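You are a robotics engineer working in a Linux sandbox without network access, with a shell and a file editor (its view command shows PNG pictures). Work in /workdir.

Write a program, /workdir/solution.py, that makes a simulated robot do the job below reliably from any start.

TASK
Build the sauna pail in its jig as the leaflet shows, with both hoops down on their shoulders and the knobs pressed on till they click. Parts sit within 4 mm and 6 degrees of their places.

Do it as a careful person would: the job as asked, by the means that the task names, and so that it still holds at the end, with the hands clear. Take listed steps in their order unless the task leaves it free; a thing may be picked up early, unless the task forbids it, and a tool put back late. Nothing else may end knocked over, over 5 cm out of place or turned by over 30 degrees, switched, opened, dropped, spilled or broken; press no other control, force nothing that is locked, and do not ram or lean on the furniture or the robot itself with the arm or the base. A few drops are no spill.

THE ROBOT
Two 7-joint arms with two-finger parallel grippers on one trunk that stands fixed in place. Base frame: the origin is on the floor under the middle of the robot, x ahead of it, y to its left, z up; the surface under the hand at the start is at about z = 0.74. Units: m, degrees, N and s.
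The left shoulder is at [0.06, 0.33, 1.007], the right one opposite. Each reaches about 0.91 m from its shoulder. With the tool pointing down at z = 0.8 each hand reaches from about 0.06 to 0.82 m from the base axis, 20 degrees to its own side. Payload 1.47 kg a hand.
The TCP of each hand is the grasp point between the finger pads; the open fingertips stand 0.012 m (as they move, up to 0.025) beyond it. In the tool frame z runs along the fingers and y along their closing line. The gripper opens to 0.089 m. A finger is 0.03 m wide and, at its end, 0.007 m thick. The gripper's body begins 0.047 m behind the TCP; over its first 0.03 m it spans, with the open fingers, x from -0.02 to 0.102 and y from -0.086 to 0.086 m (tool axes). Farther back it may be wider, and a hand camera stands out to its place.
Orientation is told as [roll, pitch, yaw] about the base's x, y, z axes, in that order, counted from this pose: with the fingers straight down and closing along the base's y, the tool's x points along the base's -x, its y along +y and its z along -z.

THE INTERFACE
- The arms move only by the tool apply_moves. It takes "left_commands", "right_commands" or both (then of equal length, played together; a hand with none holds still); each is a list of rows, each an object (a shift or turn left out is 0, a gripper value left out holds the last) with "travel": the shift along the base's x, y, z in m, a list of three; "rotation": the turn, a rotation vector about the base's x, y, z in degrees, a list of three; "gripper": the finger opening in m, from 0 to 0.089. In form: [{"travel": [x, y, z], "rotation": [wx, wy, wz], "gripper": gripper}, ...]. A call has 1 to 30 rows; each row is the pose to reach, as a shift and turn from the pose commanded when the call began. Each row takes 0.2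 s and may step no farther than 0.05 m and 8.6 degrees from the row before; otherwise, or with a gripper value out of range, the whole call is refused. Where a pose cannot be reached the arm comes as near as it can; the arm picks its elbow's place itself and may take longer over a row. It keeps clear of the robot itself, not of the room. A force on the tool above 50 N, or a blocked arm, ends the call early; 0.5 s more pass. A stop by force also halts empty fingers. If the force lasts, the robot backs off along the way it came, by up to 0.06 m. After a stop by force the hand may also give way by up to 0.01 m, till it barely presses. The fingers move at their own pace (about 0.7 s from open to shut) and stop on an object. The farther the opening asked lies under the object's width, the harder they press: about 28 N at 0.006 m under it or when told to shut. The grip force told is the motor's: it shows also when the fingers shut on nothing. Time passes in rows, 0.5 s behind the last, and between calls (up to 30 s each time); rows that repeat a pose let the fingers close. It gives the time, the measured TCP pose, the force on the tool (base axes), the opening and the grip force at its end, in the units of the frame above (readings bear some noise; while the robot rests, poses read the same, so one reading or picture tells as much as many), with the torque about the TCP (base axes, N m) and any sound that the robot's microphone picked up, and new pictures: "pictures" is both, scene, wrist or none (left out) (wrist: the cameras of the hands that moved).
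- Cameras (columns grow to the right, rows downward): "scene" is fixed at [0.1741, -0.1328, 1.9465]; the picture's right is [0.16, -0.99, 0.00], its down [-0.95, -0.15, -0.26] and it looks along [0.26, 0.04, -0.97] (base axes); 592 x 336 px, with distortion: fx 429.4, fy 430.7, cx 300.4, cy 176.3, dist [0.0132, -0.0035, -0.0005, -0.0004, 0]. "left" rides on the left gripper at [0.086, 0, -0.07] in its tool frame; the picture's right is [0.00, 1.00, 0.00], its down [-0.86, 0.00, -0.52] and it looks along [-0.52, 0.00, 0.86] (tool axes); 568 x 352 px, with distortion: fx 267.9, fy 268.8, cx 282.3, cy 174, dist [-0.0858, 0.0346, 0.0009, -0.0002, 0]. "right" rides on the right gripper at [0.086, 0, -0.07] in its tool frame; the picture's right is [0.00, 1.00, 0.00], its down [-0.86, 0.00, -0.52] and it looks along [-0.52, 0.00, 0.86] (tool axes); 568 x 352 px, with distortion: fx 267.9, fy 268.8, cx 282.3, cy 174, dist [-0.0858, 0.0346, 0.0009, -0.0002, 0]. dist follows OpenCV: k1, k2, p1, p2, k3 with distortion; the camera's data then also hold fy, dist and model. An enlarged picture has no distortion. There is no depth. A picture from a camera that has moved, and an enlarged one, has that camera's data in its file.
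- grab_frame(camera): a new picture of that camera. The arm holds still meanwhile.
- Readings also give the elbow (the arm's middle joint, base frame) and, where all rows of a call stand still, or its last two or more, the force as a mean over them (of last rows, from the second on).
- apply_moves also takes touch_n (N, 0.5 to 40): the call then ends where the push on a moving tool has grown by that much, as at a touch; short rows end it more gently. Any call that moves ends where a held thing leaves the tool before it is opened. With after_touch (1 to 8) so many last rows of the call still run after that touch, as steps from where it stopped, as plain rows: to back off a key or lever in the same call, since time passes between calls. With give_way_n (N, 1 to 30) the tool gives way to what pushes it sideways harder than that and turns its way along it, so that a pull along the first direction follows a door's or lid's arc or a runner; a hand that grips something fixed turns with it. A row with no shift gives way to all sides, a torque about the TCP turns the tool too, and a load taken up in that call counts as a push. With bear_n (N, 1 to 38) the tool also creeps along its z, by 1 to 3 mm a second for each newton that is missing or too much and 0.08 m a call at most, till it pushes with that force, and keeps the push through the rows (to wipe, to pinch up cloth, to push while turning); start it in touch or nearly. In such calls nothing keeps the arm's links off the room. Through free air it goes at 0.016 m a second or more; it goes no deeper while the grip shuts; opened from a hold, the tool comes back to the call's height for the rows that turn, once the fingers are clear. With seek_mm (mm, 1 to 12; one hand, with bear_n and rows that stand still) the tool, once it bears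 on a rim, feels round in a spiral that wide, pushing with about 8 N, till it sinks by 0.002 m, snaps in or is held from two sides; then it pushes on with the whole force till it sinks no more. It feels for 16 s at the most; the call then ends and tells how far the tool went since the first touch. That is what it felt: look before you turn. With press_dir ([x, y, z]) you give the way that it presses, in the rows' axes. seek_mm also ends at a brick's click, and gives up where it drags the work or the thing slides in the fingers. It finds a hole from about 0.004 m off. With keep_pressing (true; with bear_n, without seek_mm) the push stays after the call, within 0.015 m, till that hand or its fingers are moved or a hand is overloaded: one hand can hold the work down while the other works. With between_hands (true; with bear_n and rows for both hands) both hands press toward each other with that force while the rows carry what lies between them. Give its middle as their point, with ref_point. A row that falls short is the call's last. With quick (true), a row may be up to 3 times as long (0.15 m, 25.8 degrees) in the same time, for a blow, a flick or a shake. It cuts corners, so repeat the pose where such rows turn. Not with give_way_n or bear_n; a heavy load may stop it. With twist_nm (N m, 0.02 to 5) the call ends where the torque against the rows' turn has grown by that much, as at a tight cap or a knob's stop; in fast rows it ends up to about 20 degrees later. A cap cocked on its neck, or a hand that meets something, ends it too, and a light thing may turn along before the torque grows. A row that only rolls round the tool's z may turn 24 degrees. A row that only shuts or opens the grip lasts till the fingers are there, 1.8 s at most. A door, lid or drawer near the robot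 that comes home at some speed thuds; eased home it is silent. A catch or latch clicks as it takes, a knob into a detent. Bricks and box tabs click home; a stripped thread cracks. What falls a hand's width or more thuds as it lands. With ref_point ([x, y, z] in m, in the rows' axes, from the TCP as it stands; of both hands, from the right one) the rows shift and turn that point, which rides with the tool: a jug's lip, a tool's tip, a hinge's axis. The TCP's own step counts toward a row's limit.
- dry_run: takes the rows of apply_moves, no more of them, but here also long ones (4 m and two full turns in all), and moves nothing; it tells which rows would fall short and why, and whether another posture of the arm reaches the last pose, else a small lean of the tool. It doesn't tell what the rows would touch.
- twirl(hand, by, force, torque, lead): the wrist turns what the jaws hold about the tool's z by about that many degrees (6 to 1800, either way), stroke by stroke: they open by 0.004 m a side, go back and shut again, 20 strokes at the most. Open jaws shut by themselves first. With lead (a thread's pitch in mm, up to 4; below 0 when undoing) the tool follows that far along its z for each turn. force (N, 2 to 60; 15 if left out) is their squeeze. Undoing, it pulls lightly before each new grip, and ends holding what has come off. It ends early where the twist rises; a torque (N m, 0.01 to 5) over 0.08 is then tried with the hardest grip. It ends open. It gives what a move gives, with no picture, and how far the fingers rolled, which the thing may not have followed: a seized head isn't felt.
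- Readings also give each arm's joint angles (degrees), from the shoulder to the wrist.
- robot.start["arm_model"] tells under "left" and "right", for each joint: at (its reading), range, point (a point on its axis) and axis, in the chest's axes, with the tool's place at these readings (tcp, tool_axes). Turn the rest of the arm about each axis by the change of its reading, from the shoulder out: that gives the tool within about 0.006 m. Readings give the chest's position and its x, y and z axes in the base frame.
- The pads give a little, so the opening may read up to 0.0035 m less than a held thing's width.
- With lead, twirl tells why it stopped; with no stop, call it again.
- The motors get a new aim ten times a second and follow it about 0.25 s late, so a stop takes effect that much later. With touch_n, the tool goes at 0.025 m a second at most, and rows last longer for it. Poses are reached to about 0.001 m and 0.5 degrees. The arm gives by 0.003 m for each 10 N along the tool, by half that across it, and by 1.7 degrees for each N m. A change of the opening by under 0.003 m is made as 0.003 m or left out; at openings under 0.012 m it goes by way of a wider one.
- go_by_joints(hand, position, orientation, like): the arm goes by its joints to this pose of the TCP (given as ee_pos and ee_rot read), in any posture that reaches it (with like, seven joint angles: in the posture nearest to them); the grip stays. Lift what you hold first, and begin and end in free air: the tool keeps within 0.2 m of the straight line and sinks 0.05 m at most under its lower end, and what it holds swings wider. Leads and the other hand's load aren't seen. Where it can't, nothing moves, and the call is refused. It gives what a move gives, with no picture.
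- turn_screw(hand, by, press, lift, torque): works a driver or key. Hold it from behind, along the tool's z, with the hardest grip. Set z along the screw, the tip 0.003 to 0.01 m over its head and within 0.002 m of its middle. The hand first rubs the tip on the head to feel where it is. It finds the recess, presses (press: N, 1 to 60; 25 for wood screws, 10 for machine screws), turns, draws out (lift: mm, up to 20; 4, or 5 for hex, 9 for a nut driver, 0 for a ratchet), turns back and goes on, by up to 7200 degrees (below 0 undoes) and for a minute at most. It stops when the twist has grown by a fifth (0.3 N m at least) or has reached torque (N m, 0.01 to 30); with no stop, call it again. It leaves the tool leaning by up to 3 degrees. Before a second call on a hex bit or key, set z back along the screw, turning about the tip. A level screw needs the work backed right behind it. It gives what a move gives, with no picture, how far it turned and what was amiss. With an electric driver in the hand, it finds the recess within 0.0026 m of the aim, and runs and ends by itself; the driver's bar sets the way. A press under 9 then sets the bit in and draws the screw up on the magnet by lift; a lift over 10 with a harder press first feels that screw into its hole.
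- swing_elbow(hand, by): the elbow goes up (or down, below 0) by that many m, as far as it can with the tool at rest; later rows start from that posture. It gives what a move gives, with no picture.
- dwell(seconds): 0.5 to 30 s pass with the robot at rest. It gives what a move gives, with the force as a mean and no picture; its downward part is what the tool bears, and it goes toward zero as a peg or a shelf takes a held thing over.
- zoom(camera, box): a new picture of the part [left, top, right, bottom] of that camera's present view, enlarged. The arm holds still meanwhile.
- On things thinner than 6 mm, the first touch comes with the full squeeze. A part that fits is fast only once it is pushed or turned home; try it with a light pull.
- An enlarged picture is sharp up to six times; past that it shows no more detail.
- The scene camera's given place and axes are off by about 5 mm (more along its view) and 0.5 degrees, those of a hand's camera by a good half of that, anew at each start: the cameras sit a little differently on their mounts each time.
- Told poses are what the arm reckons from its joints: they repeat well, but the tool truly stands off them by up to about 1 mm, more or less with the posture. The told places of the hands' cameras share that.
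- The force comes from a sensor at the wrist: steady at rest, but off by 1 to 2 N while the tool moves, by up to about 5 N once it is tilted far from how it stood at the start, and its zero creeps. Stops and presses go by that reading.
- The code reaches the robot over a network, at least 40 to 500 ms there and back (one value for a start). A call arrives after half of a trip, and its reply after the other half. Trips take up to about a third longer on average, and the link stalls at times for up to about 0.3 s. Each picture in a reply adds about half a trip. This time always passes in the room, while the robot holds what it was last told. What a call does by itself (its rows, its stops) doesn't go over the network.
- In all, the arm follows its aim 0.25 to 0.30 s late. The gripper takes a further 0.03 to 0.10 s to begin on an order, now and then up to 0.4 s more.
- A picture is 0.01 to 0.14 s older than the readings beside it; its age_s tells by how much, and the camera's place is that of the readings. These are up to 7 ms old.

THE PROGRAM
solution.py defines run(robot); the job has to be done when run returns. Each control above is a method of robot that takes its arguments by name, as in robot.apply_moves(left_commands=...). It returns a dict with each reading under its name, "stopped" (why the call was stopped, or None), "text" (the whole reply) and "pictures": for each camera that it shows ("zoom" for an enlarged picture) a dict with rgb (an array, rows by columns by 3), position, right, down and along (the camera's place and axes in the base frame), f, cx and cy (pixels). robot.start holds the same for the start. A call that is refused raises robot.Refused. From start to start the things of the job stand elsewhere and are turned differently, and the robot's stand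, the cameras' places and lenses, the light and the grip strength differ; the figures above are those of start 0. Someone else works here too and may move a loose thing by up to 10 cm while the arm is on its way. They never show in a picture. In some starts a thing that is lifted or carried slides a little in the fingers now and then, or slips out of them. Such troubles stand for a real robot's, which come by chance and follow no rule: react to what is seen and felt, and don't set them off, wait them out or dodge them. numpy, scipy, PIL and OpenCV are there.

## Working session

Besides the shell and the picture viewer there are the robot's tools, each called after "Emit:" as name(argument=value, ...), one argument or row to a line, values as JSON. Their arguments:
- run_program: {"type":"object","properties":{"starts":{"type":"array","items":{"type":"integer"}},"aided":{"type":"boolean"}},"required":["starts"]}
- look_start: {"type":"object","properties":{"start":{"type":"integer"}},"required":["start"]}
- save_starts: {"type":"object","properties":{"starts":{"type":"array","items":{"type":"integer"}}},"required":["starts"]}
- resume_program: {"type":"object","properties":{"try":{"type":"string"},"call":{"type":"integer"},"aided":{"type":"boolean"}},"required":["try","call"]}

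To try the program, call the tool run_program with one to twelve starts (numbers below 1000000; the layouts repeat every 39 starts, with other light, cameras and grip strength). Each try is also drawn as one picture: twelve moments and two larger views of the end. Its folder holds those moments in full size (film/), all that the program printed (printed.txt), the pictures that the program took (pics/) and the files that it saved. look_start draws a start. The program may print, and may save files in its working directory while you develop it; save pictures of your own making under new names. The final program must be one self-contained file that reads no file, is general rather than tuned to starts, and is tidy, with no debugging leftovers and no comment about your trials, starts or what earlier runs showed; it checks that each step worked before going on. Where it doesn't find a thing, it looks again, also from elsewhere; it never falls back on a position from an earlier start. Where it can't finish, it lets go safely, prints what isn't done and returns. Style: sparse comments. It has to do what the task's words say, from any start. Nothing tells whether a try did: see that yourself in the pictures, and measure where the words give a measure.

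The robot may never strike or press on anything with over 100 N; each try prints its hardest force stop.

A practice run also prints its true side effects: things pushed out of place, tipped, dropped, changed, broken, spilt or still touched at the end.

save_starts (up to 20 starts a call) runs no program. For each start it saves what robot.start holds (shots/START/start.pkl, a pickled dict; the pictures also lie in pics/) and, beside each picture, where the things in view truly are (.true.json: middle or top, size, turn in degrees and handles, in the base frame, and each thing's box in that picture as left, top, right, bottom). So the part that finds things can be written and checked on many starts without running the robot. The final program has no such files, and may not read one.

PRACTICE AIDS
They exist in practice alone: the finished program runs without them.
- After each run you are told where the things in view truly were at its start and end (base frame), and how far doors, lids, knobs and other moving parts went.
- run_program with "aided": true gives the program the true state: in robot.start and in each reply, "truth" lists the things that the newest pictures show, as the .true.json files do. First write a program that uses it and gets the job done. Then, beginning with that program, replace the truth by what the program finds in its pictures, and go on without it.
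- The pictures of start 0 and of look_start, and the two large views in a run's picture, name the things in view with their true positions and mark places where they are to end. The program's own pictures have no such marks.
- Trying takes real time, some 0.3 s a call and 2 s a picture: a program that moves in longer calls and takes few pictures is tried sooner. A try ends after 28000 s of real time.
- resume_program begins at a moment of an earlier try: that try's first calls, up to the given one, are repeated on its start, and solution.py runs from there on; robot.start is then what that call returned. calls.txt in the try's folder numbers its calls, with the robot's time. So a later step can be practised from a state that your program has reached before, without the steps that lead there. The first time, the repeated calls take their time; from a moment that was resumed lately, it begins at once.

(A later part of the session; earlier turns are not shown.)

View /workdir/v/a.png

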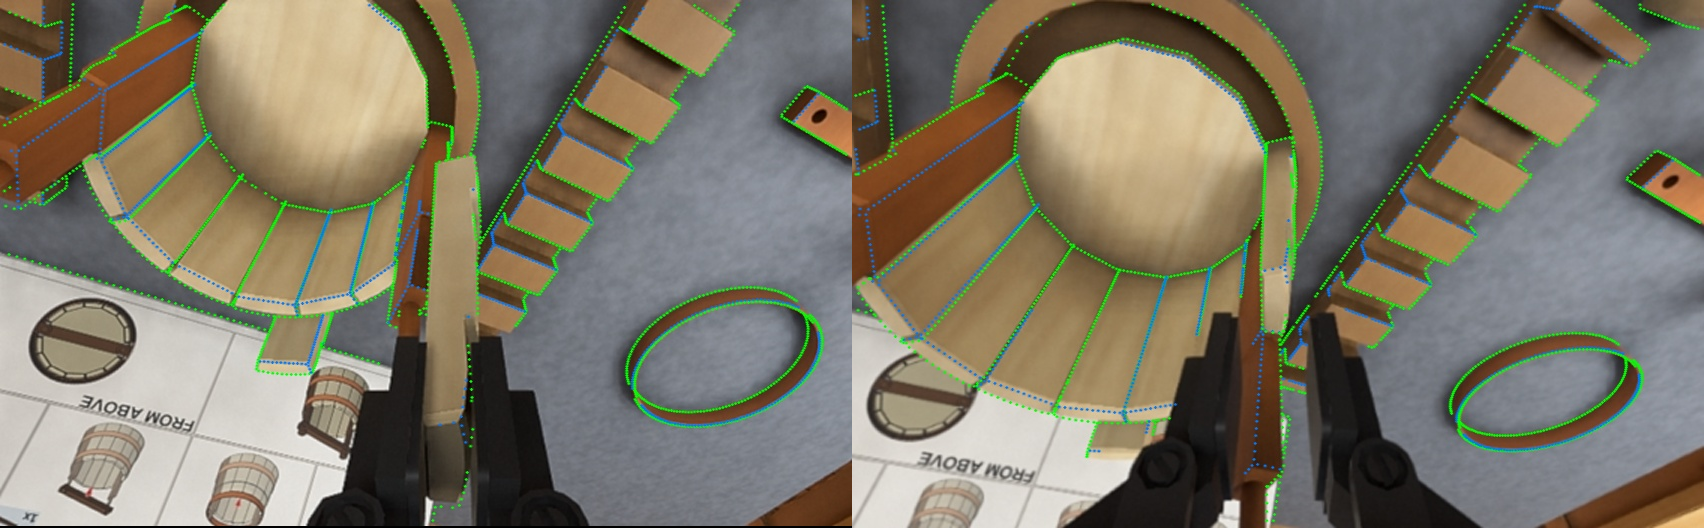

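```bash
cd /workdir && ls && wc -l src/*.py dev.py && cat mk.sh && cat src/a_base.py src/b_solid.py src/c_parts.py
```

```text
both.sh
both7.sh
cal.pkl
col.pkl
dev.py
devlib.py
exp.py
feat.pkl
feat2.pkl
geo.py
jigs.pkl
mk.sh
mont.py
off3.pkl
off3b.pkl
pics
rect.py
runs
sh.py
shots
solution.py
src
start0
t1.py
t2.py
t3.py
t4.py
t5.py
t6.py
t7.py
t8.py
t9.py
train.py
v
  157 src/a_base.py
   97 src/b_solid.py
   74 src/c_parts.py
   50 src/c_tints.py
  251 src/d_view.py
  368 src/e_scene.py
  106 src/f_rig.py
  286 src/g_plan.py
  135 src/h_look.py
  136 src/i_job.py
   54 dev.py
 1714 total
cd /workdir; cat src/*.py dev.py $1 > solution.py; python -c "import solution"
"""Builds the stave pail in its jig: staves, two hoops, handle bar and knobs, in the leaflet's order."""
import functools
import itertools

import cv2
import numpy as np
from scipy import ndimage
from scipy.spatial import ConvexHull, cKDTree
from scipy.spatial.transform import Rotation

HANDS = ('left', 'right')
UP = np.array([0.0, 0.0, 1.0])
MM = 1e-3
TABLE = 0.74


class GiveUp(Exception):
    """The job can't be finished."""


class Mishap(Exception):
    """A step went wrong; the table needs a new look."""


# ---------------------------------------------------------------- poses

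def unit(v):
    v = np.asarray(v, float)
    return v / np.maximum(np.linalg.norm(v, axis=-1, keepdims=True), 1e-12)


def turn(vector):
    """Rotation matrix of a rotation vector in degrees."""
    return cv2.Rodrigues(np.radians(np.asarray(vector, float)))[0]


def rx(a):
    return turn([a, 0, 0])


def ry(a):
    return turn([0, a, 0])


def rz(a):
    return turn([0, 0, a])


def rotvec(R):
    return Rotation.from_matrix(R).as_rotvec(degrees=True)


def pose(p=(0, 0, 0), R=None):
    T = np.eye(4)
    T[:3, 3] = p
    if R is not None:
        T[:3, :3] = R
    return T


def inv(T):
    return pose(-T[:3, :3].T @ T[:3, 3], T[:3, :3].T)


def put(T, points):
    return np.asarray(points) @ T[:3, :3].T + T[:3, 3]


def shifted(T, d):
    return pose(T[:3, 3] + d, T[:3, :3])


def gap(A, B):
    """Distance and angle between two poses."""
    return np.linalg.norm(A[:3, 3] - B[:3, 3]), np.linalg.norm(rotvec(A[:3, :3] @ B[:3, :3].T))


def blend(A, B, s):
    w = rotvec(B[:3, :3] @ A[:3, :3].T)
    return pose(A[:3, 3] + s * (B[:3, 3] - A[:3, 3]), turn(s * w) @ A[:3, :3])


def heading(v):
    return np.degrees(np.arctan2(v[1], v[0]))


def wrap(a, period=360.0):
    return (a + period / 2) % period - period / 2


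DOWN = np.diag([-1.0, 1.0, -1.0])
MOUNT = pose([0.086, 0, -0.07], ry(-31.2) @ rz(90))


# ---------------------------------------------------------------- arm model

class Arm:
    """Forward and inverse kinematics, for many postures at once."""

    def __init__(self, start, hand):
        m = start['arm_model'][hand]
        chest = pose(start['chest position'], np.array(start['chest axes']).T)
        self.at = np.array(m['at'])
        self.range = np.array(m['range'])
        self.point = put(chest, m['point'])
        self.axis = unit(np.array(m['axis']) @ chest[:3, :3].T)
        self.tool = chest @ pose(m['tcp'], Rotation.from_matrix(np.array(m['tool_axes']).T).as_matrix())
        self.cross = np.array([np.cross(np.eye(3), a) for a in self.axis])
        self.sign = np.sign(self.axis[0, 2])

    def forward(self, q):
        q = np.radians(np.atleast_2d(q) - self.at)
        n = len(q)
        R, t = np.tile(np.eye(3), (n, 1, 1)), np.zeros((n, 3))
        points, axes = np.empty((n, 7, 3)), np.empty((n, 7, 3))
        for j, K in enumerate(self.cross):
            points[:, j], axes[:, j] = R @ self.point[j] + t, R @ self.axis[j]
            R = R @ (np.eye(3) + np.sin(q[:, j, None, None]) * K + (1 - np.cos(q[:, j, None, None])) * (K @ K))
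            t = points[:, j] - R @ self.point[j]
        T = np.tile(np.eye(4), (n, 1, 1))
        T[:, :3, :3], T[:, :3, 3] = R @ self.tool[:3, :3], R @ self.tool[:3, 3] + t
        return T, points, axes

    def inverse(self, goals, q, steps=25, stiff=0.0):
        """Postures near q for these tool poses, and which were reached. The third joint moves only by `stiff`."""
        goals = np.reshape(goals, (-1, 4, 4))
        q = np.array(np.broadcast_to(q, (len(goals), 7)), float)
        weight = np.array([1, 1, stiff, 1, 1, 1, 1.0])
        for _ in range(steps):
            T, points, axes = self.forward(q)
            w = Rotation.from_matrix(goals[:, :3, :3] @ T[:, :3, :3].transpose(0, 2, 1)).as_rotvec()
            error = np.c_[goals[:, :3, 3] - T[:, :3, 3], 0.3 * w]
            miss = np.linalg.norm(error, axis=1)
            if miss.max() < 1e-4:
                break
            J = np.concatenate([np.cross(axes, T[:, None, :3, 3] - points), 0.3 * axes], 2) * weight[:, None]
            dq = (J @ np.linalg.solve(J.transpose(0, 2, 1) @ J + 1e-4 * np.eye(6), error[..., None]))[..., 0] * weight
            q += np.degrees(dq * np.minimum(1, 0.5 / (np.abs(dq).max(1, keepdims=True) + 1e-9)))
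            q[:, [1, 3]] = np.clip(q[:, [1, 3]], self.range[[1, 3], 0], self.range[[1, 3], 1])
        return q, miss < 1e-3

    def slack(self, q):
        return np.minimum(q - self.range[:, 0], self.range[:, 1] - q).min(-1)

    def postures(self, goals, swivel=0.0):
        """Elbow-up postures with the third joint at `swivel`."""
        goals = np.reshape(goals, (-1, 4, 4))
        wrist = goals[:, :3, 3] - 0.25 * goals[:, :3, 2] - self.point[0]
        q = np.tile([0, 0, 0, 100, 0, 80, 0.0], (len(goals), 1))
        q[:, 2] = swivel
        q[:, 0] = self.sign * np.degrees(np.arctan2(wrist[:, 1], wrist[:, 0])) - q[:, 2]
        T, _, axes = self.forward(q)
        w = Rotation.from_matrix(goals[:, :3, :3] @ T[:, :3, :3].transpose(0, 2, 1)).as_rotvec(degrees=True)
        q[:, 6] = (w * axes[:, 6]).sum(1)
        q, ok = self.inverse(goals, q)
        q[:, [0, 4, 6]] = wrap(q[:, [0, 4, 6]])
        return q, ok & (self.slack(q) > 4)


# ---------------------------------------------------------------- solids

FELT, PALE, BROWN, RED, DARK, PAPER = range(6)


class Solid:
    """Convex pieces, each spanned by a lower and an upper ring of corners (mm, counter-clockwise)."""

    def __init__(self, pieces, colour, spacing=4.0):
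        self.colour = colour
        self.pieces = [np.array(p, float) * MM for p in pieces]
        self.corners = np.concatenate([p.reshape(-1, 3) for p in self.pieces])
        self.middle = (self.corners.min(0) + self.corners.max(0)) / 2
        self.radius = np.linalg.norm(self.corners - self.middle, axis=1).max()
        self.planes = np.tile([0, 0, 0, -1.0], (len(pieces), max(p.shape[1] for p in self.pieces) + 2, 1))
        edges, skin = [], []
        for planes, (low, high) in zip(self.planes, self.pieces):
            low2, high2 = np.roll(low, -1, 0), np.roll(high, -1, 0)
            side = unit(np.cross(high2 - low, high - low2))
            cap = unit(np.cross(low - low.mean(0), low2 - low.mean(0)).sum(0))
            normals = np.r_[side, [cap, -cap]]
            planes[:len(normals)] = np.c_[normals, -(np.r_[low, high] @ normals.T).max(0)]
            for i in range(len(low)):
                edges += [(low[i], high[i], side[i], side[i - 1]), (low[i], low2[i], side[i], -cap),
                          (high[i], high2[i], side[i], cap)]
            layers = int(np.linalg.norm(high - low, axis=1).max() / (spacing * MM)) + 2
            for s in np.linspace(0, 1, layers):
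                ring = low + s * (high - low)
                skin += [spread(a, b, spacing * MM) for a, b in zip(ring, np.roll(ring, -1, 0))]
                if s in (0, 1):
                    skin += [spread(a, ring.mean(0), spacing * MM) for a in np.concatenate(skin[-len(ring):])]
        skin = np.concatenate(skin)
        self.skin = skin[np.unique(np.round(skin / (0.7 * spacing * MM)), axis=0, return_index=True)[1]]
        self.skin = np.r_[self.corners, self.skin]
        rows = []
        for a, b, n1, n2 in edges:
            rows += [(p, unit(b - a), n1, n2) for p in spread(a, b, 0.6 * spacing * MM)]
        p, t, n1, n2 = np.array(rows).transpose(1, 0, 2)
        free = (self.distance(p + 0.3 * MM * (n1 - n2)) > 0) & (self.distance(p + 0.3 * MM * (n2 - n1)) > 0)
        self.edge, self.tangent, self.n1, self.n2 = p[free], t[free], n1[free], n2[free]
        self.sharp = (self.n1 * self.n2).sum(1) < 0.7

    def core(self):
        """Points spread through the inside."""
        points = np.random.default_rng(0).uniform(self.corners.min(0), self.corners.max(0), (8000, 3))
        return points[self.distance(points) < -0.6 * MM][:180]

    def distance(self, points):
        """Signed distance, somewhat short near corners."""
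        return (self.planes[..., :3] @ points.T + self.planes[..., 3:]).max(1).min(0)

    def hides(self, eye, points):
        """Which points lie behind this solid, as seen from the eye."""
        normals = self.planes[..., :3].transpose(1, 0, 2)
        rate = normals @ (points - eye).T + 1e-15
        cut = -(normals @ eye + self.planes[..., 3].T)[..., None] / rate
        enter, leave = np.where(rate < 0, cut, 0).max(0), np.where(rate > 0, cut, 1).min(0)
        return (enter < np.minimum(leave, 1)).any(0)


def spread(a, b, step):
    n = max(1, int(round(np.linalg.norm(b - a) / step)))
    return a + (np.arange(n)[:, None] + 0.5) / n * (b - a)


def oblong(x0, x1, y0, y1, z):
    return [(x0, y0, z), (x1, y0, z), (x1, y1, z), (x0, y1, z)]


def box(x0, x1, y0, y1, z0, z1):
    return [oblong(x0, x1, y0, y1, z0), oblong(x0, x1, y0, y1, z1)]


def circle(r, z, n=20, x=0.0):
    a = np.arange(n) * 2 * np.pi / n
    return np.c_[x + r * np.cos(a), r * np.sin(a), np.full(n, z)]


def tube(inner, outer, z0, z1, n):
    rings = [(circle(inner, z, n), circle(outer, z, n)) for z in (z0, z1)]
    return [[[a[i - 1], b[i - 1], b[i], a[i]] for a, b in rings] for i in range(n)]


class Thing:
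    def __init__(self, kind, T, solid=None):
        self.kind, self.T, self.solid = kind, T, solid or SOLIDS[kind]
        self.quality = self.cover = 0.0

    @property
    def middle(self):
        return put(self.T, self.solid.middle)

    def skin(self):
        return put(self.T, self.solid.skin)


# ---------------------------------------------------------------- the kit, in mm

APOTHEM = 68.7      # pail's axis to a stave's inner face, at its foot
PITCH = 360 / 14
LEAN = 1.6          # degrees by which the inner face leans inward
GROOVE_FLOOR = 10.0
RACK_FLOOR = 10.0
SHORT_HEIGHT, NECK_TOP, TALL_HEIGHT = 125.0, 175.0, 199.0
PEG_X = 0.7
SHOULDER = {'wide': 30.0, 'narrow': 95.0}
HOOP_RADIUS = {'wide': 84.85, 'narrow': 79.35}
HOOP_HEIGHT, BAR_HEIGHT, KNOB_HEIGHT = 17.0, 14.0, 18.0
RACK_SLOTS = 46.33 * np.arange(-3, 4)


def stave_pieces():
    """The origin is the middle of the inner face's lower edge; x points out of the pail."""
    def ring(z, thickness, chamfer=0.0):
        inner = APOTHEM - z * np.tan(np.radians(LEAN)) + chamfer
        outer, half = APOTHEM + thickness - chamfer, np.pi / 14
        y = inner * np.tan(half) - 0.2 - chamfer
        arc = np.linspace(-1, 1, 5) * (half - (0.2 + chamfer) / outer)
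        return [(inner - APOTHEM, y, z), (inner - APOTHEM, -y, z)] + \
               [(outer * np.cos(a) - APOTHEM, outer * np.sin(a), z) for a in arc]
    return [[ring(0.4, 17.1), ring(30, 16.2)], [ring(30, 13.65), ring(48.5, 13.65)],
            [ring(48.5, 13.65), ring(95, 10.95)], [ring(95, 8.45), ring(113.5, 8.45)],
            [ring(113.5, 8.45), ring(124.6, 6.8, 0.2)]]


def rack_pieces():
    x = np.r_[RACK_SLOTS[0] - 19.8, np.c_[RACK_SLOTS - 9.6, RACK_SLOTS + 9.6].ravel(), RACK_SLOTS[-1] + 19.8]
    return [box(x[0], x[-1], -28, 28, 0, RACK_FLOOR)] + [box(a, b, -28, 28, RACK_FLOOR, 26.6) for a, b in x.reshape(-1, 2)]


SOLIDS = {
    'short': Solid(stave_pieces(), PALE),
    'tall': Solid(stave_pieces() + [[oblong(-2.4, 4.8, -13.6, 13.6, 124.6), oblong(-4.2, 5.6, -11, 11, NECK_TOP)],
                                    [circle(4, NECK_TOP, 12, PEG_X), circle(3.9, TALL_HEIGHT - 0.4, 12, PEG_X)]], RED),
    'wide': Solid(tube(83.75, 86.0, 0, HOOP_HEIGHT, 40), RED, 5),
    'narrow': Solid(tube(78.25, 80.5, 0, HOOP_HEIGHT, 40), RED, 5),
    'bar': Solid([box(-83, 83, -11, 11, 0, BAR_HEIGHT)], RED),
    'knob': Solid([[circle(11, 0), circle(11, 15)], [circle(11, 15), circle(5, KNOB_HEIGHT)]], DARK, 2.5),
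    'base': Solid([[circle(70, 20, 14), circle(70, 31.6, 14)]], PALE),
    'rim': Solid(tube(86.6, 100.8, 0, 27.7, 28), BROWN, 5),
    'floor': Solid([[circle(87, 0, 28), circle(87, GROOVE_FLOOR, 28)], box(-120, 120, -11, 11, 0, 5)], BROWN, 8),
    'rack': Solid(rack_pieces(), BROWN, 5),
    'leaflet': Solid([[oblong(0, 4, -214, 214, 0), oblong(150, 154, -214, 214, 265)]], PAPER, 9),
}
JIG = ('base', 'rim', 'floor')


def fingertip(opening):
    """How far the fingertips stand beyond the TCP; they swing on links of 55 mm."""
    return np.sqrt(0.055 ** 2 - (opening / 2 - 0.009) ** 2) - 0.030


@functools.cache
def gripper_solid(width):
    half, tip = width / 2, fingertip(width * MM) / MM
    swing = np.arcsin((half - 9) / 55) + np.radians(30)
    y, z = 35 + 59 * np.sin(swing), -100 + 59 * np.cos(swing)
    knuckle = [(half, tip - 48), (10, -100), (45, -100), (y + 3, z - 3), (y, z + 3), (half + 18, tip - 46)]
    finger = [box(-15.5, 15.5, half, half + 7, tip - 48, tip), box(-10, 10, half, half + 13, tip - 50, tip - 10),
              [[(x, y, z) for y, z in knuckle] for x in (-17, 17)]]
    body = [[oblong(-38, 38, -50, 50, -150), oblong(-21, 21, -53, 53, -47)], box(-58, -30, -15, 15, -122, -85),
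            box(68, 110, -14, 14, -104, -66), [oblong(25, 45, -6, 6, -135), oblong(75, 95, -6, 6, -90)],
            [circle(48, -290, 8), circle(48, -150, 8)]]
    return Solid(finger + [np.array(piece) * [-1, -1, 1] for piece in finger] + body, DARK, 25)


def gripper(opening):
    return gripper_solid(2 * round(opening / (2 * MM)))
```

```bash
cd /workdir && cat src/d_view.py src/e_scene.py
```

```text
# ---------------------------------------------------------------- pictures

class Camera:
    """What is learnt about a camera: how it truly sits against its told place, and where that is on the tool."""

    def __init__(self, name):
        self.name, self.offset, self.mounts, self.swatches = name, np.eye(4), [], []
        self.f = self.c = self.dist = self.size = None

    @property
    def mount(self):
        mean = np.mean(self.mounts[:40], 0)
        return pose(mean[:3, 3], Rotation.from_matrix(mean[:3, :3]).as_matrix())

    @property
    def felt(self):
        """The tint of the table's felt, the bluest thing on it."""
        swatches = np.concatenate(self.swatches)
        blue = swatches[:, 1] - swatches[:, 0]
        return np.median(swatches[blue > np.percentile(blue, 62)], 0)

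    def raw_pixels(self, tool, points):
        p = put(inv(tool @ self.mount @ self.offset), points)
        xy = np.clip(p[:, :2] / np.maximum(p[:, 2:], 0.02), -1.3, 1.3)
        r2 = (xy * xy).sum(1, keepdims=True)
        return xy * (1 + self.dist[0] * r2 + self.dist[1] * r2 * r2) * self.f + self.c


class View:
    """A picture without distortion, with its camera's pose."""

    def __init__(self, picture, camera, tool, opening):
        self.camera = camera
        self.f = np.array([picture['f'], picture.get('fy', picture['f'])])
        self.c = np.array([picture['cx'], picture['cy']])
        self.rgb = np.ascontiguousarray(picture['rgb'])
        self.size = np.array(self.rgb.shape[1::-1])
        if 'dist' in picture:
            camera.f, camera.c, camera.dist, camera.size = self.f, self.c, np.array(picture['dist'], float), self.size
            K = np.array([[self.f[0], 0, self.c[0]], [0, self.f[1], self.c[1]], [0, 0, 1]])
            self.rgb = cv2.undistort(self.rgb, K, camera.dist)
        axes = np.array([picture['right'], picture['down'], picture['along']], float).T
        self.told = pose(picture['position'], Rotation.from_matrix(axes).as_matrix())
        camera.mounts.append(inv(tool) @ self.told)
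        self.tone = np.sqrt(cv2.GaussianBlur(self.rgb.astype(np.float32), (0, 0), 0.7) + 12)
        self.blind = np.zeros(self.rgb.shape[:2], np.uint8)
        for piece in gripper(opening).pieces[:6]:
            uv = self.project(put(self.tool, piece.reshape(-1, 3)), self.told)
            cv2.fillConvexPoly(self.blind, cv2.convexHull(np.clip(uv, -9999, 9999).astype(np.int32)), 1)
        self.blind = cv2.dilate(self.blind, np.ones((3, 3)), iterations=int(self.f[0] / 130)) > 0
        if 'dist' in picture and len(camera.swatches) < 10:
            v, u, _, seen = self.pixels(grid((0.3, 0.75), (-0.55, 0.55), TABLE, 0.01).reshape(-1, 3))
            camera.swatches.append(tints(self.rgb[v[seen], u[seen]]))
        self.patches, self.staged = {}, []
        self.label = self.depth = self.gains = None

    def odds(self):
        return colour_odds(cv2.GaussianBlur(self.rgb.astype(np.float32), (0, 0), 0.6), self.camera.felt)

    @property
    def T(self):
        return self.told @ self.camera.offset

    @property
    def tool(self):
        return self.told @ inv(self.camera.mount)

    def local(self, points):
        return put(inv(self.T), points)

    def project(self, points, T=None):
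        p = put(inv(self.T if T is None else T), points)
        return p[..., :2] / np.maximum(p[..., 2:], 1e-3) * self.f + self.c

    def inside(self, uv, border=2):
        return ((uv >= border) & (uv <= self.size - 1 - border)).all(-1)

    def pixels(self, points):
        """Row, column and depth of the points, and which of them are in sight."""
        p = self.local(points)
        uv = p[:, :2] / np.maximum(p[:, 2:], 1e-3) * self.f + self.c
        u, v = np.clip(np.rint(uv), 0, self.size - 1).astype(int).T
        return v, u, p[:, 2], self.inside(uv) & ~self.blind[v, u]

    def rays(self, low, high):
        """The rays, at depth one, through a window of pixels."""
        x, y = (((np.arange(low[i], high[i]) - self.c[i]) / self.f[i]).astype(np.float32) for i in (0, 1))
        return x[None, :], y[:, None]

    def patch(self, thing):
        """The window that a thing covers, and its depth there."""
        key = thing.kind, thing.T.tobytes(), self.camera.offset.tobytes()
        if key not in self.patches:
            T = inv(self.T) @ thing.T
            windows = []
            for piece, planes in zip(thing.solid.pieces, thing.solid.planes):
                p = put(T, piece.reshape(-1, 3))
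                uv = p[:, :2] / np.maximum(p[:, 2:], 0.01) * self.f + self.c
                low, high = np.maximum(uv.min(0), 0).astype(int), np.minimum(uv.max(0) + 2, self.size).astype(int)
                if (high > low).all():
                    windows.append((low, high, (planes @ inv(T)).astype(np.float32)))
            first = np.min([w[0] for w in windows] or [(0, 0)], 0)
            last = np.max([w[1] for w in windows] or [(0, 0)], 0)
            depth = np.full((last - first)[::-1], np.inf, np.float32)
            for low, high, planes in windows:
                x, y = self.rays(low, high)
                a, b, c, d = planes.T[:, :, None, None]
                rate = a * x + b * y + c
                cut = -d / np.where(rate == 0, np.float32(1e-12), rate)
                enter, leave = np.where(rate < 0, cut, 0).max(0), np.where(rate >= 0, cut, np.inf).min(0)
                part = depth[window(low - first, high - first)]
                np.minimum(part, np.where(enter < leave, enter, np.inf), out=part)
            if len(self.patches) > 80:
                self.patches.clear()
            self.patches[key] = window(first, last), depth
        return self.patches[key]

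    def stage(self, things):
        """Works out which of these things each pixel should show, and at what depth."""
        self.staged = list(things)
        self.label = np.full(self.blind.shape, -1, np.int8)
        self.depth = np.full(self.blind.shape, np.inf, np.float32)
        for index, thing in enumerate(self.staged):
            where, depth = self.patch(thing)
            self.label[where][depth < self.depth[where]] = index
            np.minimum(self.depth[where], depth, out=self.depth[where])
        return self

    def gain(self, thing):
        """The evidence for a thing that isn't staged, summed over the area that it would show; and that area."""
        where, depth = self.patch(thing)
        seen = (depth < self.depth[where]) & ~self.blind[where]
        alike = np.array([other.solid.colour == thing.solid.colour for other in self.staged] + [False])
        gains, behind = self.gains[thing.solid.colour][where][seen], alike[self.label[where][seen]]
        area = (depth[seen] / self.f[0]) ** 2
        return np.where(behind, np.minimum(gains, 0), gains) @ area, area[~behind].sum()

    def shows(self, thing, points, slack=3 * MM):
        """Which of a thing's points no other staged thing hides."""
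        v, u, depth, seen = self.pixels(points)
        own = self.staged.index(thing) if thing in self.staged else -2
        return seen & ((self.label[v, u] == own) | (self.depth[v, u] > depth - slack))


def grid(xs, ys, z, step):
    x, y = np.meshgrid(np.arange(*xs, step), np.arange(*ys, step), indexing='ij')
    return np.stack([x, y, np.full_like(x, z)], -1)


def window(low, high):
    return slice(low[1], high[1]), slice(low[0], high[0])


def sample(image, uv):
    uv = uv.astype(np.float32)
    return cv2.remap(image, uv[..., 0], uv[..., 1], cv2.INTER_LINEAR, borderMode=cv2.BORDER_REPLICATE)


def thinned(index, most):
    return index[np.linspace(0, len(index) - 1, min(len(index), most)).astype(int)]


def visible_edges(thing, view, most=120):
    """Indices of the edge points in sight, and which of them lie on the outline."""
    solid = thing.solid
    eye = put(inv(thing.T), view.T[:3, 3])
    sight = unit(eye - solid.edge)
    a, b = (solid.n1 * sight).sum(1), (solid.n2 * sight).sum(1)
    outline = a * b <= 0
    index = np.flatnonzero(outline | (solid.sharp & (a > 0.15) & (b > 0.15)))
    index = thinned(index[view.shows(thing, put(thing.T, solid.edge[index]))], 2 * most)
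    lifted = solid.edge[index] + 0.4 * MM * unit(solid.n1[index] + solid.n2[index])
    index = thinned(index[~solid.hides(eye, lifted)], most)
    return index, outline[index]


def match_edges(thing, view, index, outline, reach):
    """For each edge point the likeliest edge in the picture within reach (m): its pixel, normal and merit."""
    solid, R = thing.solid, thing.T[:3, :3]
    points = put(thing.T, solid.edge[index])
    uv = view.project(points)
    along = unit(view.project(points + MM * solid.tangent[index] @ R.T) - uv)
    normal = along[:, ::-1] * [1, -1]
    out = view.project(points + MM * (solid.n1[index] + solid.n2[index]) @ R.T) - uv
    normal *= np.where((normal * out).sum(1) < 0, -1, 1)[:, None]
    span = float(np.clip(reach * view.f[0] / np.median(view.local(points)[:, 2]), 1.6, 30))
    steps = np.arange(-np.ceil(span) - 3, np.ceil(span) + 3.1, 0.5)
    line = uv[:, None] + steps[:, None] * normal[:, None]
    tone = sum(sample(view.tone, line + s * along[:, None]) for s in (-1.2, 0, 1.2)) / 3
    slope = np.linalg.norm(tone[:, 2:] - tone[:, :-2], axis=2)
    before, here, after = slope[:, :-2], slope[:, 1:-1], slope[:, 2:]
    steps, line = steps[2:-2], line[:, 2:-2]
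    merit = here ** 2 / (here ** 2 + 0.45 ** 2) * ((here >= before) & (here > after)) * view.inside(line)
    within, beyond = (sample(view.odds[solid.colour], line + s * normal[:, None]) / 255 for s in (-1.8, 2.5))
    merit *= (0.15 + 0.85 * within) * np.where(outline[:, None], 1 - 0.45 * beyond, 0.3 + 0.4 * beyond)
    best = (merit * np.exp(-0.5 * (steps / (0.7 * span)) ** 2) * (np.abs(steps) <= span + 0.5)).argmax(1)
    pick = np.arange(len(index)), best
    bend = np.minimum(before[pick] - 2 * here[pick] + after[pick], -1e-6)
    offset = steps[best] + np.clip(0.25 * (before[pick] - after[pick]) / bend, -0.25, 0.25)
    return uv + offset[:, None] * normal, normal, merit[pick] * (best > 0)


def nudge(x):
    return pose(x[:3], turn(np.degrees(x[3:])))


def refine(things, views, leeway, reaches=(4, 2, 1), frame=None, cameras=(), most=120):
    """Moves the things as one until their edges meet the pictures', and tells how well they do.

    The leeway is how far they may well be off along (mm) and about (degrees) the frame's axes.
    The cameras named have their offsets fitted too.
    """
    frame = pose(things[0].middle) if frame is None else frame
    starts, offsets = [inv(frame) @ thing.T for thing in things], [camera.offset for camera in cameras]
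    leeway = np.r_[leeway, np.tile([4, 4, 4, 0.5, 0.5, 0.5], len(cameras))]
    stiffness = (np.maximum(leeway, 1e-3) * np.tile([MM] * 3 + [np.pi / 180] * 3, 1 + len(cameras))) ** -2.0
    x, quality = np.zeros(len(leeway)), 0.0
    for reach in reaches:
        matches = []
        for view, thing in itertools.product(views, things):
            index, outline = visible_edges(thing, view, most)
            if len(index) >= 6:
                matches.append((view, thing, index, *match_edges(thing, view, index, outline, reach * MM)))
        for _ in range(3 * bool(matches)):
            H, g, fits = np.diag(stiffness), -stiffness * x, []
            for view, thing, index, uv, normal, merit in matches:
                points = put(thing.T, thing.solid.edge[index])
                p = view.local(points)
                scale = view.f[0] / p[:, 2]
                miss = ((p[:, :2] / p[:, 2:] * view.f + view.c - uv) * normal).sum(1) / scale
                slope = np.c_[normal, -(normal * p[:, :2]).sum(1) / p[:, 2]]
                lever = (points - frame[:3, 3]) @ frame[:3, :3] - x[:3]
                push = slope @ view.T[:3, :3].T @ frame[:3, :3]
                J = np.zeros((len(p), len(x)))
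                J[:, :6] = np.c_[push, np.cross(lever, push)]
                if view.camera in cameras:
                    k = 6 + 6 * cameras.index(view.camera)
                    J[:, k:k + 6] = -np.c_[slope, np.cross(p, slope)]
                noise = np.hypot(0.4 / scale, 0.25 * MM)
                weight = merit / (1 + (miss / np.maximum(noise, 0.35 * reach * MM)) ** 2) / noise ** 2 * 0.3
                H, g = H + (J.T * weight) @ J, g - J.T @ (weight * miss)
                fits.append(merit * np.exp(-0.5 * (miss / (1.5 * noise)) ** 2))
            x, quality = x + np.linalg.solve(H, g), np.concatenate(fits).mean()
            for thing, start in zip(things, starts):
                thing.T = frame @ nudge(x[:6]) @ start
            for k, (camera, offset) in enumerate(zip(cameras, offsets)):
                camera.offset = offset @ nudge(x[6 + 6 * k:12 + 6 * k])
    return quality


# ---------------------------------------------------------------- finding things

KIT = {'short': 12, 'tall': 2, 'wide': 1, 'narrow': 1, 'bar': 1, 'knob': 2}
STAVES, HOOPS = ('short', 'tall'), ('wide', 'narrow')
FREE = (5, 5, 5, 6, 6, 6)
VOXEL = 0.004
HALF_TURNS = (np.eye(3), rz(180), rx(180), ry(180))


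def top_view(views, points, colour):
    """The mean odds of a colour at these points, over the views that have them in sight."""
    total, count = np.zeros(points.shape[:-1]).ravel(), 0.05
    for view in views:
        v, u, _, seen = view.pixels(points.reshape(-1, 3))
        total, count = total + view.odds[colour][v, u] / 255 * seen, count + seen
    return (total / count).reshape(points.shape[:-1]).astype(np.float32)


def nearest_views(thing, views, count):
    points = thing.skin()[::20]
    worth = [view.shows(thing, points).mean() * np.sqrt(view.f[0]) / np.linalg.norm(view.T[:3, 3] - thing.middle)
             for view in views]
    return [views[i] for i in np.argsort(worth)[::-1][:count] if worth[i] > 0]


def flipped(thing, R):
    middle = thing.solid.middle
    return Thing(thing.kind, thing.T @ pose(middle - R @ middle, R))


def frame_about(axis):
    """A rotation whose z is this axis and whose x points as far up as it can."""
    y = unit(np.cross(axis, UP) + [1e-6, 0, 0])
    return np.array([np.cross(y, axis), y, axis]).T


def tilt(T):
    return np.degrees(np.arccos(np.clip(T[2, 2], -1, 1)))


def levelled(T):
    return pose(T[:3, 3], rz(heading(T[:2, 0] + [T[1, 1], -T[0, 1]])))


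class Scene:
    """Where the jig, the racks, the leaflet, the table and the parts are."""

    def __init__(self):
        self.outline = None
        self.fixtures, self.built, self.loose = [], [], []
        self.random = np.random.default_rng(1)

    @property
    def things(self):
        return self.fixtures + self.built + self.loose

    @property
    def jig(self):
        return self.fixtures[0].T

    @property
    def table(self):
        return self.jig[2, 3]

    def stage(self, views):
        return [view.stage(self.things) for view in views]

    def find_jig(self, views):
        """A pale disc in a brown ring."""
        points = grid((0.1, 0.95), (-0.6, 0.6), TABLE + 0.029, 0.004)
< truncated lines 324-368 >
... JIG]

    def find_table(self, views):
        points = grid((0.0, 1.3), (-1.2, 1.2), self.table, 0.008)
        felt = ndimage.binary_opening(top_view(views, points, FELT) > 0.62, iterations=2)
        labels, _ = ndimage.label(felt)
        abreast = np.abs(put(inv(self.jig), points)[..., 0]) < 0.1
        sizes = np.bincount(labels[abreast & felt])
        spots = put(inv(self.jig), points[np.isin(labels, np.flatnonzero(sizes > 0.1 * sizes.max()))])
        low, high = np.percentile(spots[:, :2], [0.3, 99.7], axis=0)
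        self.outline = low, high

    def inset(self, points):
        """How far inside the table's edge these points are."""
        spots = put(inv(self.jig), points)[..., :2]
        return np.minimum(spots - self.outline[0], self.outline[1] - spots).min(-1)

    def find_leaflet(self, views):
        """A leaning white sheet beyond the jig."""
        s, t = (a.ravel() for a in np.meshgrid(np.arange(-0.17, 0.6, 0.06), np.arange(-0.27, 0.28, 0.02)))
        points = s[:, None] * SOLIDS['leaflet'].corners[4] * [1, 0, 1] + t[:, None] * [0, 1, 0]
        points[:, 2] = np.maximum(points[:, 2], 0)
        sign = np.where((s > 0) & (np.abs(t) < 0.214), 1.0, -1.5)
        best = self.jig @ pose([0.26, 0, 0])
        for dx, dy, yaw in ((0.02, 0.04, 0), (0.005, 0.01, 4), (0.002, 0.003, 1)):
            poses = [best @ pose([i * dx, j * dy, 0], rz(k * yaw))
                     for i, j, k in itertools.product(range(-5, 6), range(-5, 6), range(-2, 3) if yaw else [0])]
            best = poses[(top_view(views, np.array([put(T, points) for T in poses]), PAPER) @ sign).argmax()]
        self.fixtures.append(Thing('leaflet', best))

    def evidence(self, view):
        """Per pixel, how much better a pale, red or dark thing would account for it than the staged things do."""
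        expected = np.array([thing.solid.colour for thing in view.staged] + [FELT], np.uint8)[view.label]
        expected[(view.label < 0) & (self.inset(self.ground(view)) < 0)] = PAPER
        odds = view.odds * np.float32(1 / 255)
        fitting = [odds[FELT], odds[PALE], odds[BROWN] + 0.3 * odds[DARK], odds[RED], odds[DARK] + odds[RED],
                   odds[PAPER] + odds[FELT] + 0.5 * (odds[PALE] + odds[RED] + odds[DARK])]
        fit = np.max([cv2.dilate(np.uint8(expected == c), None) * fitting[c] for c in range(6)], 0)
        fit = np.maximum(fit, odds[FELT])
        gains = [np.log((mine + 0.05) / (fit + 0.05))
                 for mine in (odds[PALE], cv2.dilate(odds[RED], None), odds[DARK] + 0.3 * odds[RED])]
        return {colour: np.minimum(gain, 2 * gain) for colour, gain in zip((PALE, RED, DARK), gains)}

    def changed(self, view):
        """What in this view isn't as it was thought to be, if anything."""
        view.stage(self.things)
        felt, usable = view.odds[FELT] > 128, ~view.blind & (view.rgb[..., 2] < 235)
        for index, thing in enumerate(view.staged):
            shown = (cv2.erode(np.uint8(view.label == index), None) > 0) & usable
            if thing.kind != 'leaflet' and shown.sum() > (200 if thing.kind in HOOPS else 40) and felt[shown].mean() > 0.6:
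                return f'a {thing.kind} is gone'
        bare = cv2.erode(np.uint8((view.label < 0) & usable & (self.inset(self.ground(view)) > 0.02)), None, iterations=4)
        leaflet = self.fixtures[-1].T
        bare &= put(inv(leaflet), self.ground(view))[..., 0] < -0.03
        strange = cv2.erode(bare & np.uint8(view.odds[PALE] // 2 + view.odds[RED] // 2 > 100), None)
        return 'something has turned up' if strange.sum() > 150 else None

    def ground(self, view):
        """Where each pixel's ray meets the table's plane."""
        x, y = view.rays((0, 0), view.size)
        ray = np.stack(np.broadcast_arrays(x, y, np.float32(1)), -1) @ view.T[:3, :3].T.astype(np.float32)
        return view.T[:3, 3] + ray * ((self.table - view.T[2, 3]) / np.minimum(ray[..., 2:], -1e-3))

    def volumes(self, views):
        """The mean evidence for each colour in a grid of voxels over the table."""
        origin, shape = self.jig[:3, 3] + [-0.34, -0.66, VOXEL / 2], (175, 330, 52)
        total, count = np.zeros((shape[2], *shape[:2], 3), np.float32), np.full((shape[2], *shape[:2]), 1.5, np.float32)
        i, j = np.indices(shape[:2], np.float32)
        for view in self.stage(views):
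            limit = np.where(view.blind, 0, np.minimum(view.depth, 9)).astype(np.float32)
            view.gains = self.evidence(view)
            layers = cv2.merge([*view.gains.values(), limit])
            K = np.array([[view.f[0], 0, view.c[0]], [0, view.f[1], view.c[1]], [0, 0, 1]])
            P = K @ inv(view.T)[:3]
            for k in range(shape[2]):
                H = np.c_[P[:, 1] * VOXEL, P[:, 0] * VOXEL, P @ [*origin + UP * k * VOXEL, 1]]
                layer = cv2.warpPerspective(layers, H, shape[1::-1], flags=cv2.WARP_INVERSE_MAP | cv2.INTER_NEAREST)
                depth = np.float32(H[2, 0]) * j + np.float32(H[2, 1]) * i + np.float32(H[2, 2])
                seen = (depth > 0.05) & (depth < layer[..., 3])
                total[k] += layer[..., :3] * seen[..., None]
                count[k] += seen
        return {colour: Volume(origin, (total[..., n] / count).transpose(1, 2, 0))
                for n, colour in enumerate((PALE, RED, DARK))}

    def missing(self):
        kinds = [thing.kind for thing in self.built + self.loose]
        return [kind for kind, count in KIT.items() for _ in range(count - kinds.count(kind))]

    def find_parts(self, views):
        """Adds the parts that these views show and that aren't known yet, then reconsiders the doubtful ones."""
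        known, tried = list(self.loose), []
        for _ in range(3):
            before = len(self.loose)
            for colour, volume in self.volumes(views).items():
                failures = 0
                while failures < 2 + 3 * any(SOLIDS[kind].colour == colour for kind in self.missing()):
                    seed = volume.seed()
                    if seed is None:
                        break
                    if any(colour == c and np.linalg.norm(seed - p) < 0.01 for c, p in tried):
                        continue
                    thing = self.part_at(seed, [k for k in KIT if SOLIDS[k].colour == colour], volume, views)
                    if thing:
                        volume.clear(thing)
                        self.loose.append(thing)
                        self.stage(views)
                    else:
                        failures += 1
                        tried.append((colour, seed))
            for thing in self.loose[before:]:
                if tilt(thing.T) > 1 or thing.quality < 0.3:
                    self.reconsider(thing, views)
            if len(self.loose) == before:
                break
        for kind, count in KIT.items():
            rivals = sorted((t for t in self.loose if t.kind == kind), key=lambda t: -(t in known) - t.quality * t.cover)
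            for thing in rivals[count - sum(t.kind == kind for t in self.built):]:
                print('surplus', thing.kind, thing.middle.round(3), round(tilt(thing.T)), thing.quality, thing.cover)  # DEV
                self.loose.remove(thing)

    def part_at(self, seed, kinds, volume, views):
        """The part that best accounts for the evidence around this point, if any does."""
        found = [(*volume.search(kind, volume.guesses(kind, seed, self.table, self.random), self.random), kind)
                 for kind in kinds]
        guesses = []
        for score, T, kind in found:
            if score > max(0.2, 0.7 * max(f[0] for f in found)):
                guesses += [Thing(kind, volume.search(kind, flipped(Thing(kind, T), R).T[None], self.random, 0.4)[1])
                            for R in HALF_TURNS[:4 if kind in STAVES else 1]]
                guesses += self.rest_poses(Thing(kind, T))
        thing = guesses and self.best_of(guesses, views)
        if thing:
            core = put(thing.T, thing.solid.core)
            shared = max((other.solid.distance(put(inv(other.T), core)) < 0).mean() for other in self.things)
            if thing.quality > 0.18 and thing.cover > 0.3 and shared < 0.15 and not self.printed(thing):
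                return thing

    def printed(self, thing):
        """Whether this is only a picture on the leaflet, or something behind it."""
        spots = [put(inv(other.T), thing.middle) for other in self.fixtures if other.kind == 'leaflet']
        return any(x > 0.566 * z - 0.008 and abs(y) < 0.24 for x, y, z in spots)

    def rest_poses(self, thing):
        """The ways that a part near this pose could stand or lie."""
        axis, middle = thing.T[:3, 0 if thing.kind == 'bar' else 2], thing.middle
        if thing.kind == 'bar':
            turns = [frame_about(axis) @ ry(-90) @ rx(roll) for roll in (90, 180)]
        elif thing.kind in STAVES and abs(axis[2]) < 0.9:
            turns = [frame_about(way * axis) @ rz(roll) for way in (1, -1) for roll in (0, 180)]
        else:
            upright = [levelled(flipped(thing, R).T)[:3, :3] for R in HALF_TURNS[2 * (axis[2] < 0):][:2]]
            return [Thing(thing.kind, pose([*(middle - R @ thing.solid.middle)[:2], self.table], R))
                    for R in upright[:1 + (thing.kind in STAVES)]]
        return [Thing(thing.kind, pose(middle - R @ thing.solid.middle, R)) for R in turns]

    def reconsider(self, thing, views):
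        """Tries the other ways that a part could lie, given all the rest."""
        self.loose.remove(thing)
        near = self.stage(nearest_views(thing, views, 8))
        for view in near:
            view.gains = self.evidence(view)
        best = self.best_of([Thing(thing.kind, thing.T)] + self.rest_poses(thing), near)
        if thing.kind in STAVES and tilt(best.T) > 20:
            slides = [Thing(best.kind, best.T @ pose(slide * UP)) for slide in (0, -0.025, -0.012, 0.012, 0.025)]
            best = self.best_of(slides, near)
            best = self.best_of([flipped(best, R @ rz(roll)) for R in HALF_TURNS for roll in (0, 90)], near)
            best = self.best_of([Thing(best.kind, best.T @ pose([x, y, 0])) for x, y in
                                 ((0, 0), (0.007, 0), (-0.007, 0), (0, 0.008), (0, -0.008))], near)
        thing.T, thing.quality, thing.cover = best.T, best.quality, best.cover
        self.loose.append(thing)
        self.stage(views)

    def best_of(self, guesses, views, reaches=(6, 4, 2.5, 1.5)):
        near = nearest_views(guesses[0], views, 8)
        worth = []
        for thing in guesses:
            thing.quality = self.settle(thing, near, reaches)
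            gain, area = np.sum([view.gain(thing) for view in near] + [(0, 1e-9)], 0)
            sunk = self.table - put(thing.T, thing.solid.corners)[:, 2].min()
            thing.cover = gain / area
            likely = 0.5 if thing.kind not in STAVES and tilt(thing.T) > 1 else 0.7 if sunk > 0.004 else 1
            worth.append(likely * thing.quality * max(gain, 0))
        return guesses[np.argmax(worth)]

    def settle(self, thing, views, reaches):
        """Fits a loose part to the views; one that all but stands on the table is stood on it."""
        if thing.kind not in STAVES and thing.T[2, 2] < -0.7:
            thing.T = flipped(thing, rx(180)).T
        standing = tilt(thing.T) < 0.5 and abs(thing.T[2, 3] - self.table) < MM
        quality = refine([thing], views, (5, 5, 0.2, 0, 0, 6) if standing else FREE, reaches)
        if tilt(thing.T) < 2.5 and abs(thing.T[2, 3] - self.table) < 0.004:
            middle, thing.T = thing.middle, levelled(thing.T)
            thing.T[:3, 3] += np.r_[(middle - thing.middle)[:2], self.table - thing.T[2, 3]]
            quality = 1.1 * refine([thing], views, (3, 3, 0.2, 0, 0, 5), reaches[-2:])
        return quality


class Volume:
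    """Evidence for one colour, voxel by voxel."""

    def __init__(self, origin, values):
        self.origin, self.values = origin, np.ascontiguousarray(np.maximum(values, -1.5))
        self.cells = np.argwhere(self.values > 0.5)
        self.density = ndimage.uniform_filter(np.maximum(self.values, 0), 3)[tuple(self.cells.T)]

    def seed(self):
        """The densest spot that hasn't been handed out yet."""
        if len(self.cells) and self.density.max() > 0.3:
            cell = self.cells[self.density.argmax()]
            self.density[np.abs(self.cells - cell).max(1) < 5] = 0
            return self.origin + cell * VOXEL

    def clear(self, thing):
        points = put(inv(thing.T), self.origin + self.cells * VOXEL)
        near = np.flatnonzero(np.linalg.norm(points - thing.solid.middle, axis=1) < thing.solid.radius + 0.02)
        distance = thing.solid.distance(points[near])
        self.density[near[distance < 0.008]] = 0
        self.values[tuple(self.cells[near[distance < 0.003]].T)] = -0.5

    def score(self, points, poses):
        cells = (poses[:, :3, :3] @ points.T + (poses[:, :3, 3] - self.origin)[..., None]) / VOXEL
        cells = np.rint(cells).astype(np.int32).transpose(1, 0, 2)
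        values = self.values.take(np.ravel_multi_index(cells, self.values.shape, mode='clip'))
        return np.where(cells[2] < 0, -1.5, values).mean(1)

    def guesses(self, kind, seed, table, random, n=3000):
        """Poses through the seed: a third standing on the table, a third lying flat, a third any way."""
        core = SOLIDS[kind].core
        poses = np.tile(np.eye(4), (n, 1, 1))
        angles = np.c_[random.choice([0, 90, 180], n), np.full(n, 90 * (kind in STAVES)), random.uniform(0, 360, n)]
        angles[::3, :2] = 0
        angles[1::3, :2] = random.uniform(0, 360, (n // 3, 2)) if kind not in HOOPS else random.normal(0, 8, (n // 3, 2))
        poses[:, :3, :3] = Rotation.from_euler('zyz', angles, degrees=True).as_matrix()
        poses[:, :3, 3] = seed - np.einsum('nij,nj->ni', poses[:, :3, :3], core[random.integers(len(core), size=n)])
        poses[::3, 2, 3] = table
        return poses

    def search(self, kind, poses, random, boldness=1.0):
        """The best score and pose that a random search from these poses finds."""
        solid = SOLIDS[kind]
        scores = self.score(solid.core[::3], poses)
        for size in boldness * np.array([1, 0.8, 0.6, 0.45, 0.3, 0.2, 0.15]):
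            parents = np.repeat(poses[np.argsort(scores)[-10:]], 40 if len(poses) > 1 else 400, 0)
            steps = np.tile(np.eye(4), (len(parents), 1, 1))
            angles = random.normal(0, size, (len(parents), 3)) * ([8, 8, 25] if kind in STAVES else [8, 6, 8])
            steps[:, :3, :3] = Rotation.from_rotvec(angles, degrees=True).as_matrix()
            steps[:, :3, 3] = random.normal(0, 0.006 * size, (len(parents), 3))
            steps[:, :3, 3] += solid.middle - steps[:, :3, :3] @ solid.middle
            steps[::40] = np.eye(4)
            poses = parents @ steps
            scores = self.score(solid.core, poses)
        return scores.max(), poses[scores.argmax()]
```

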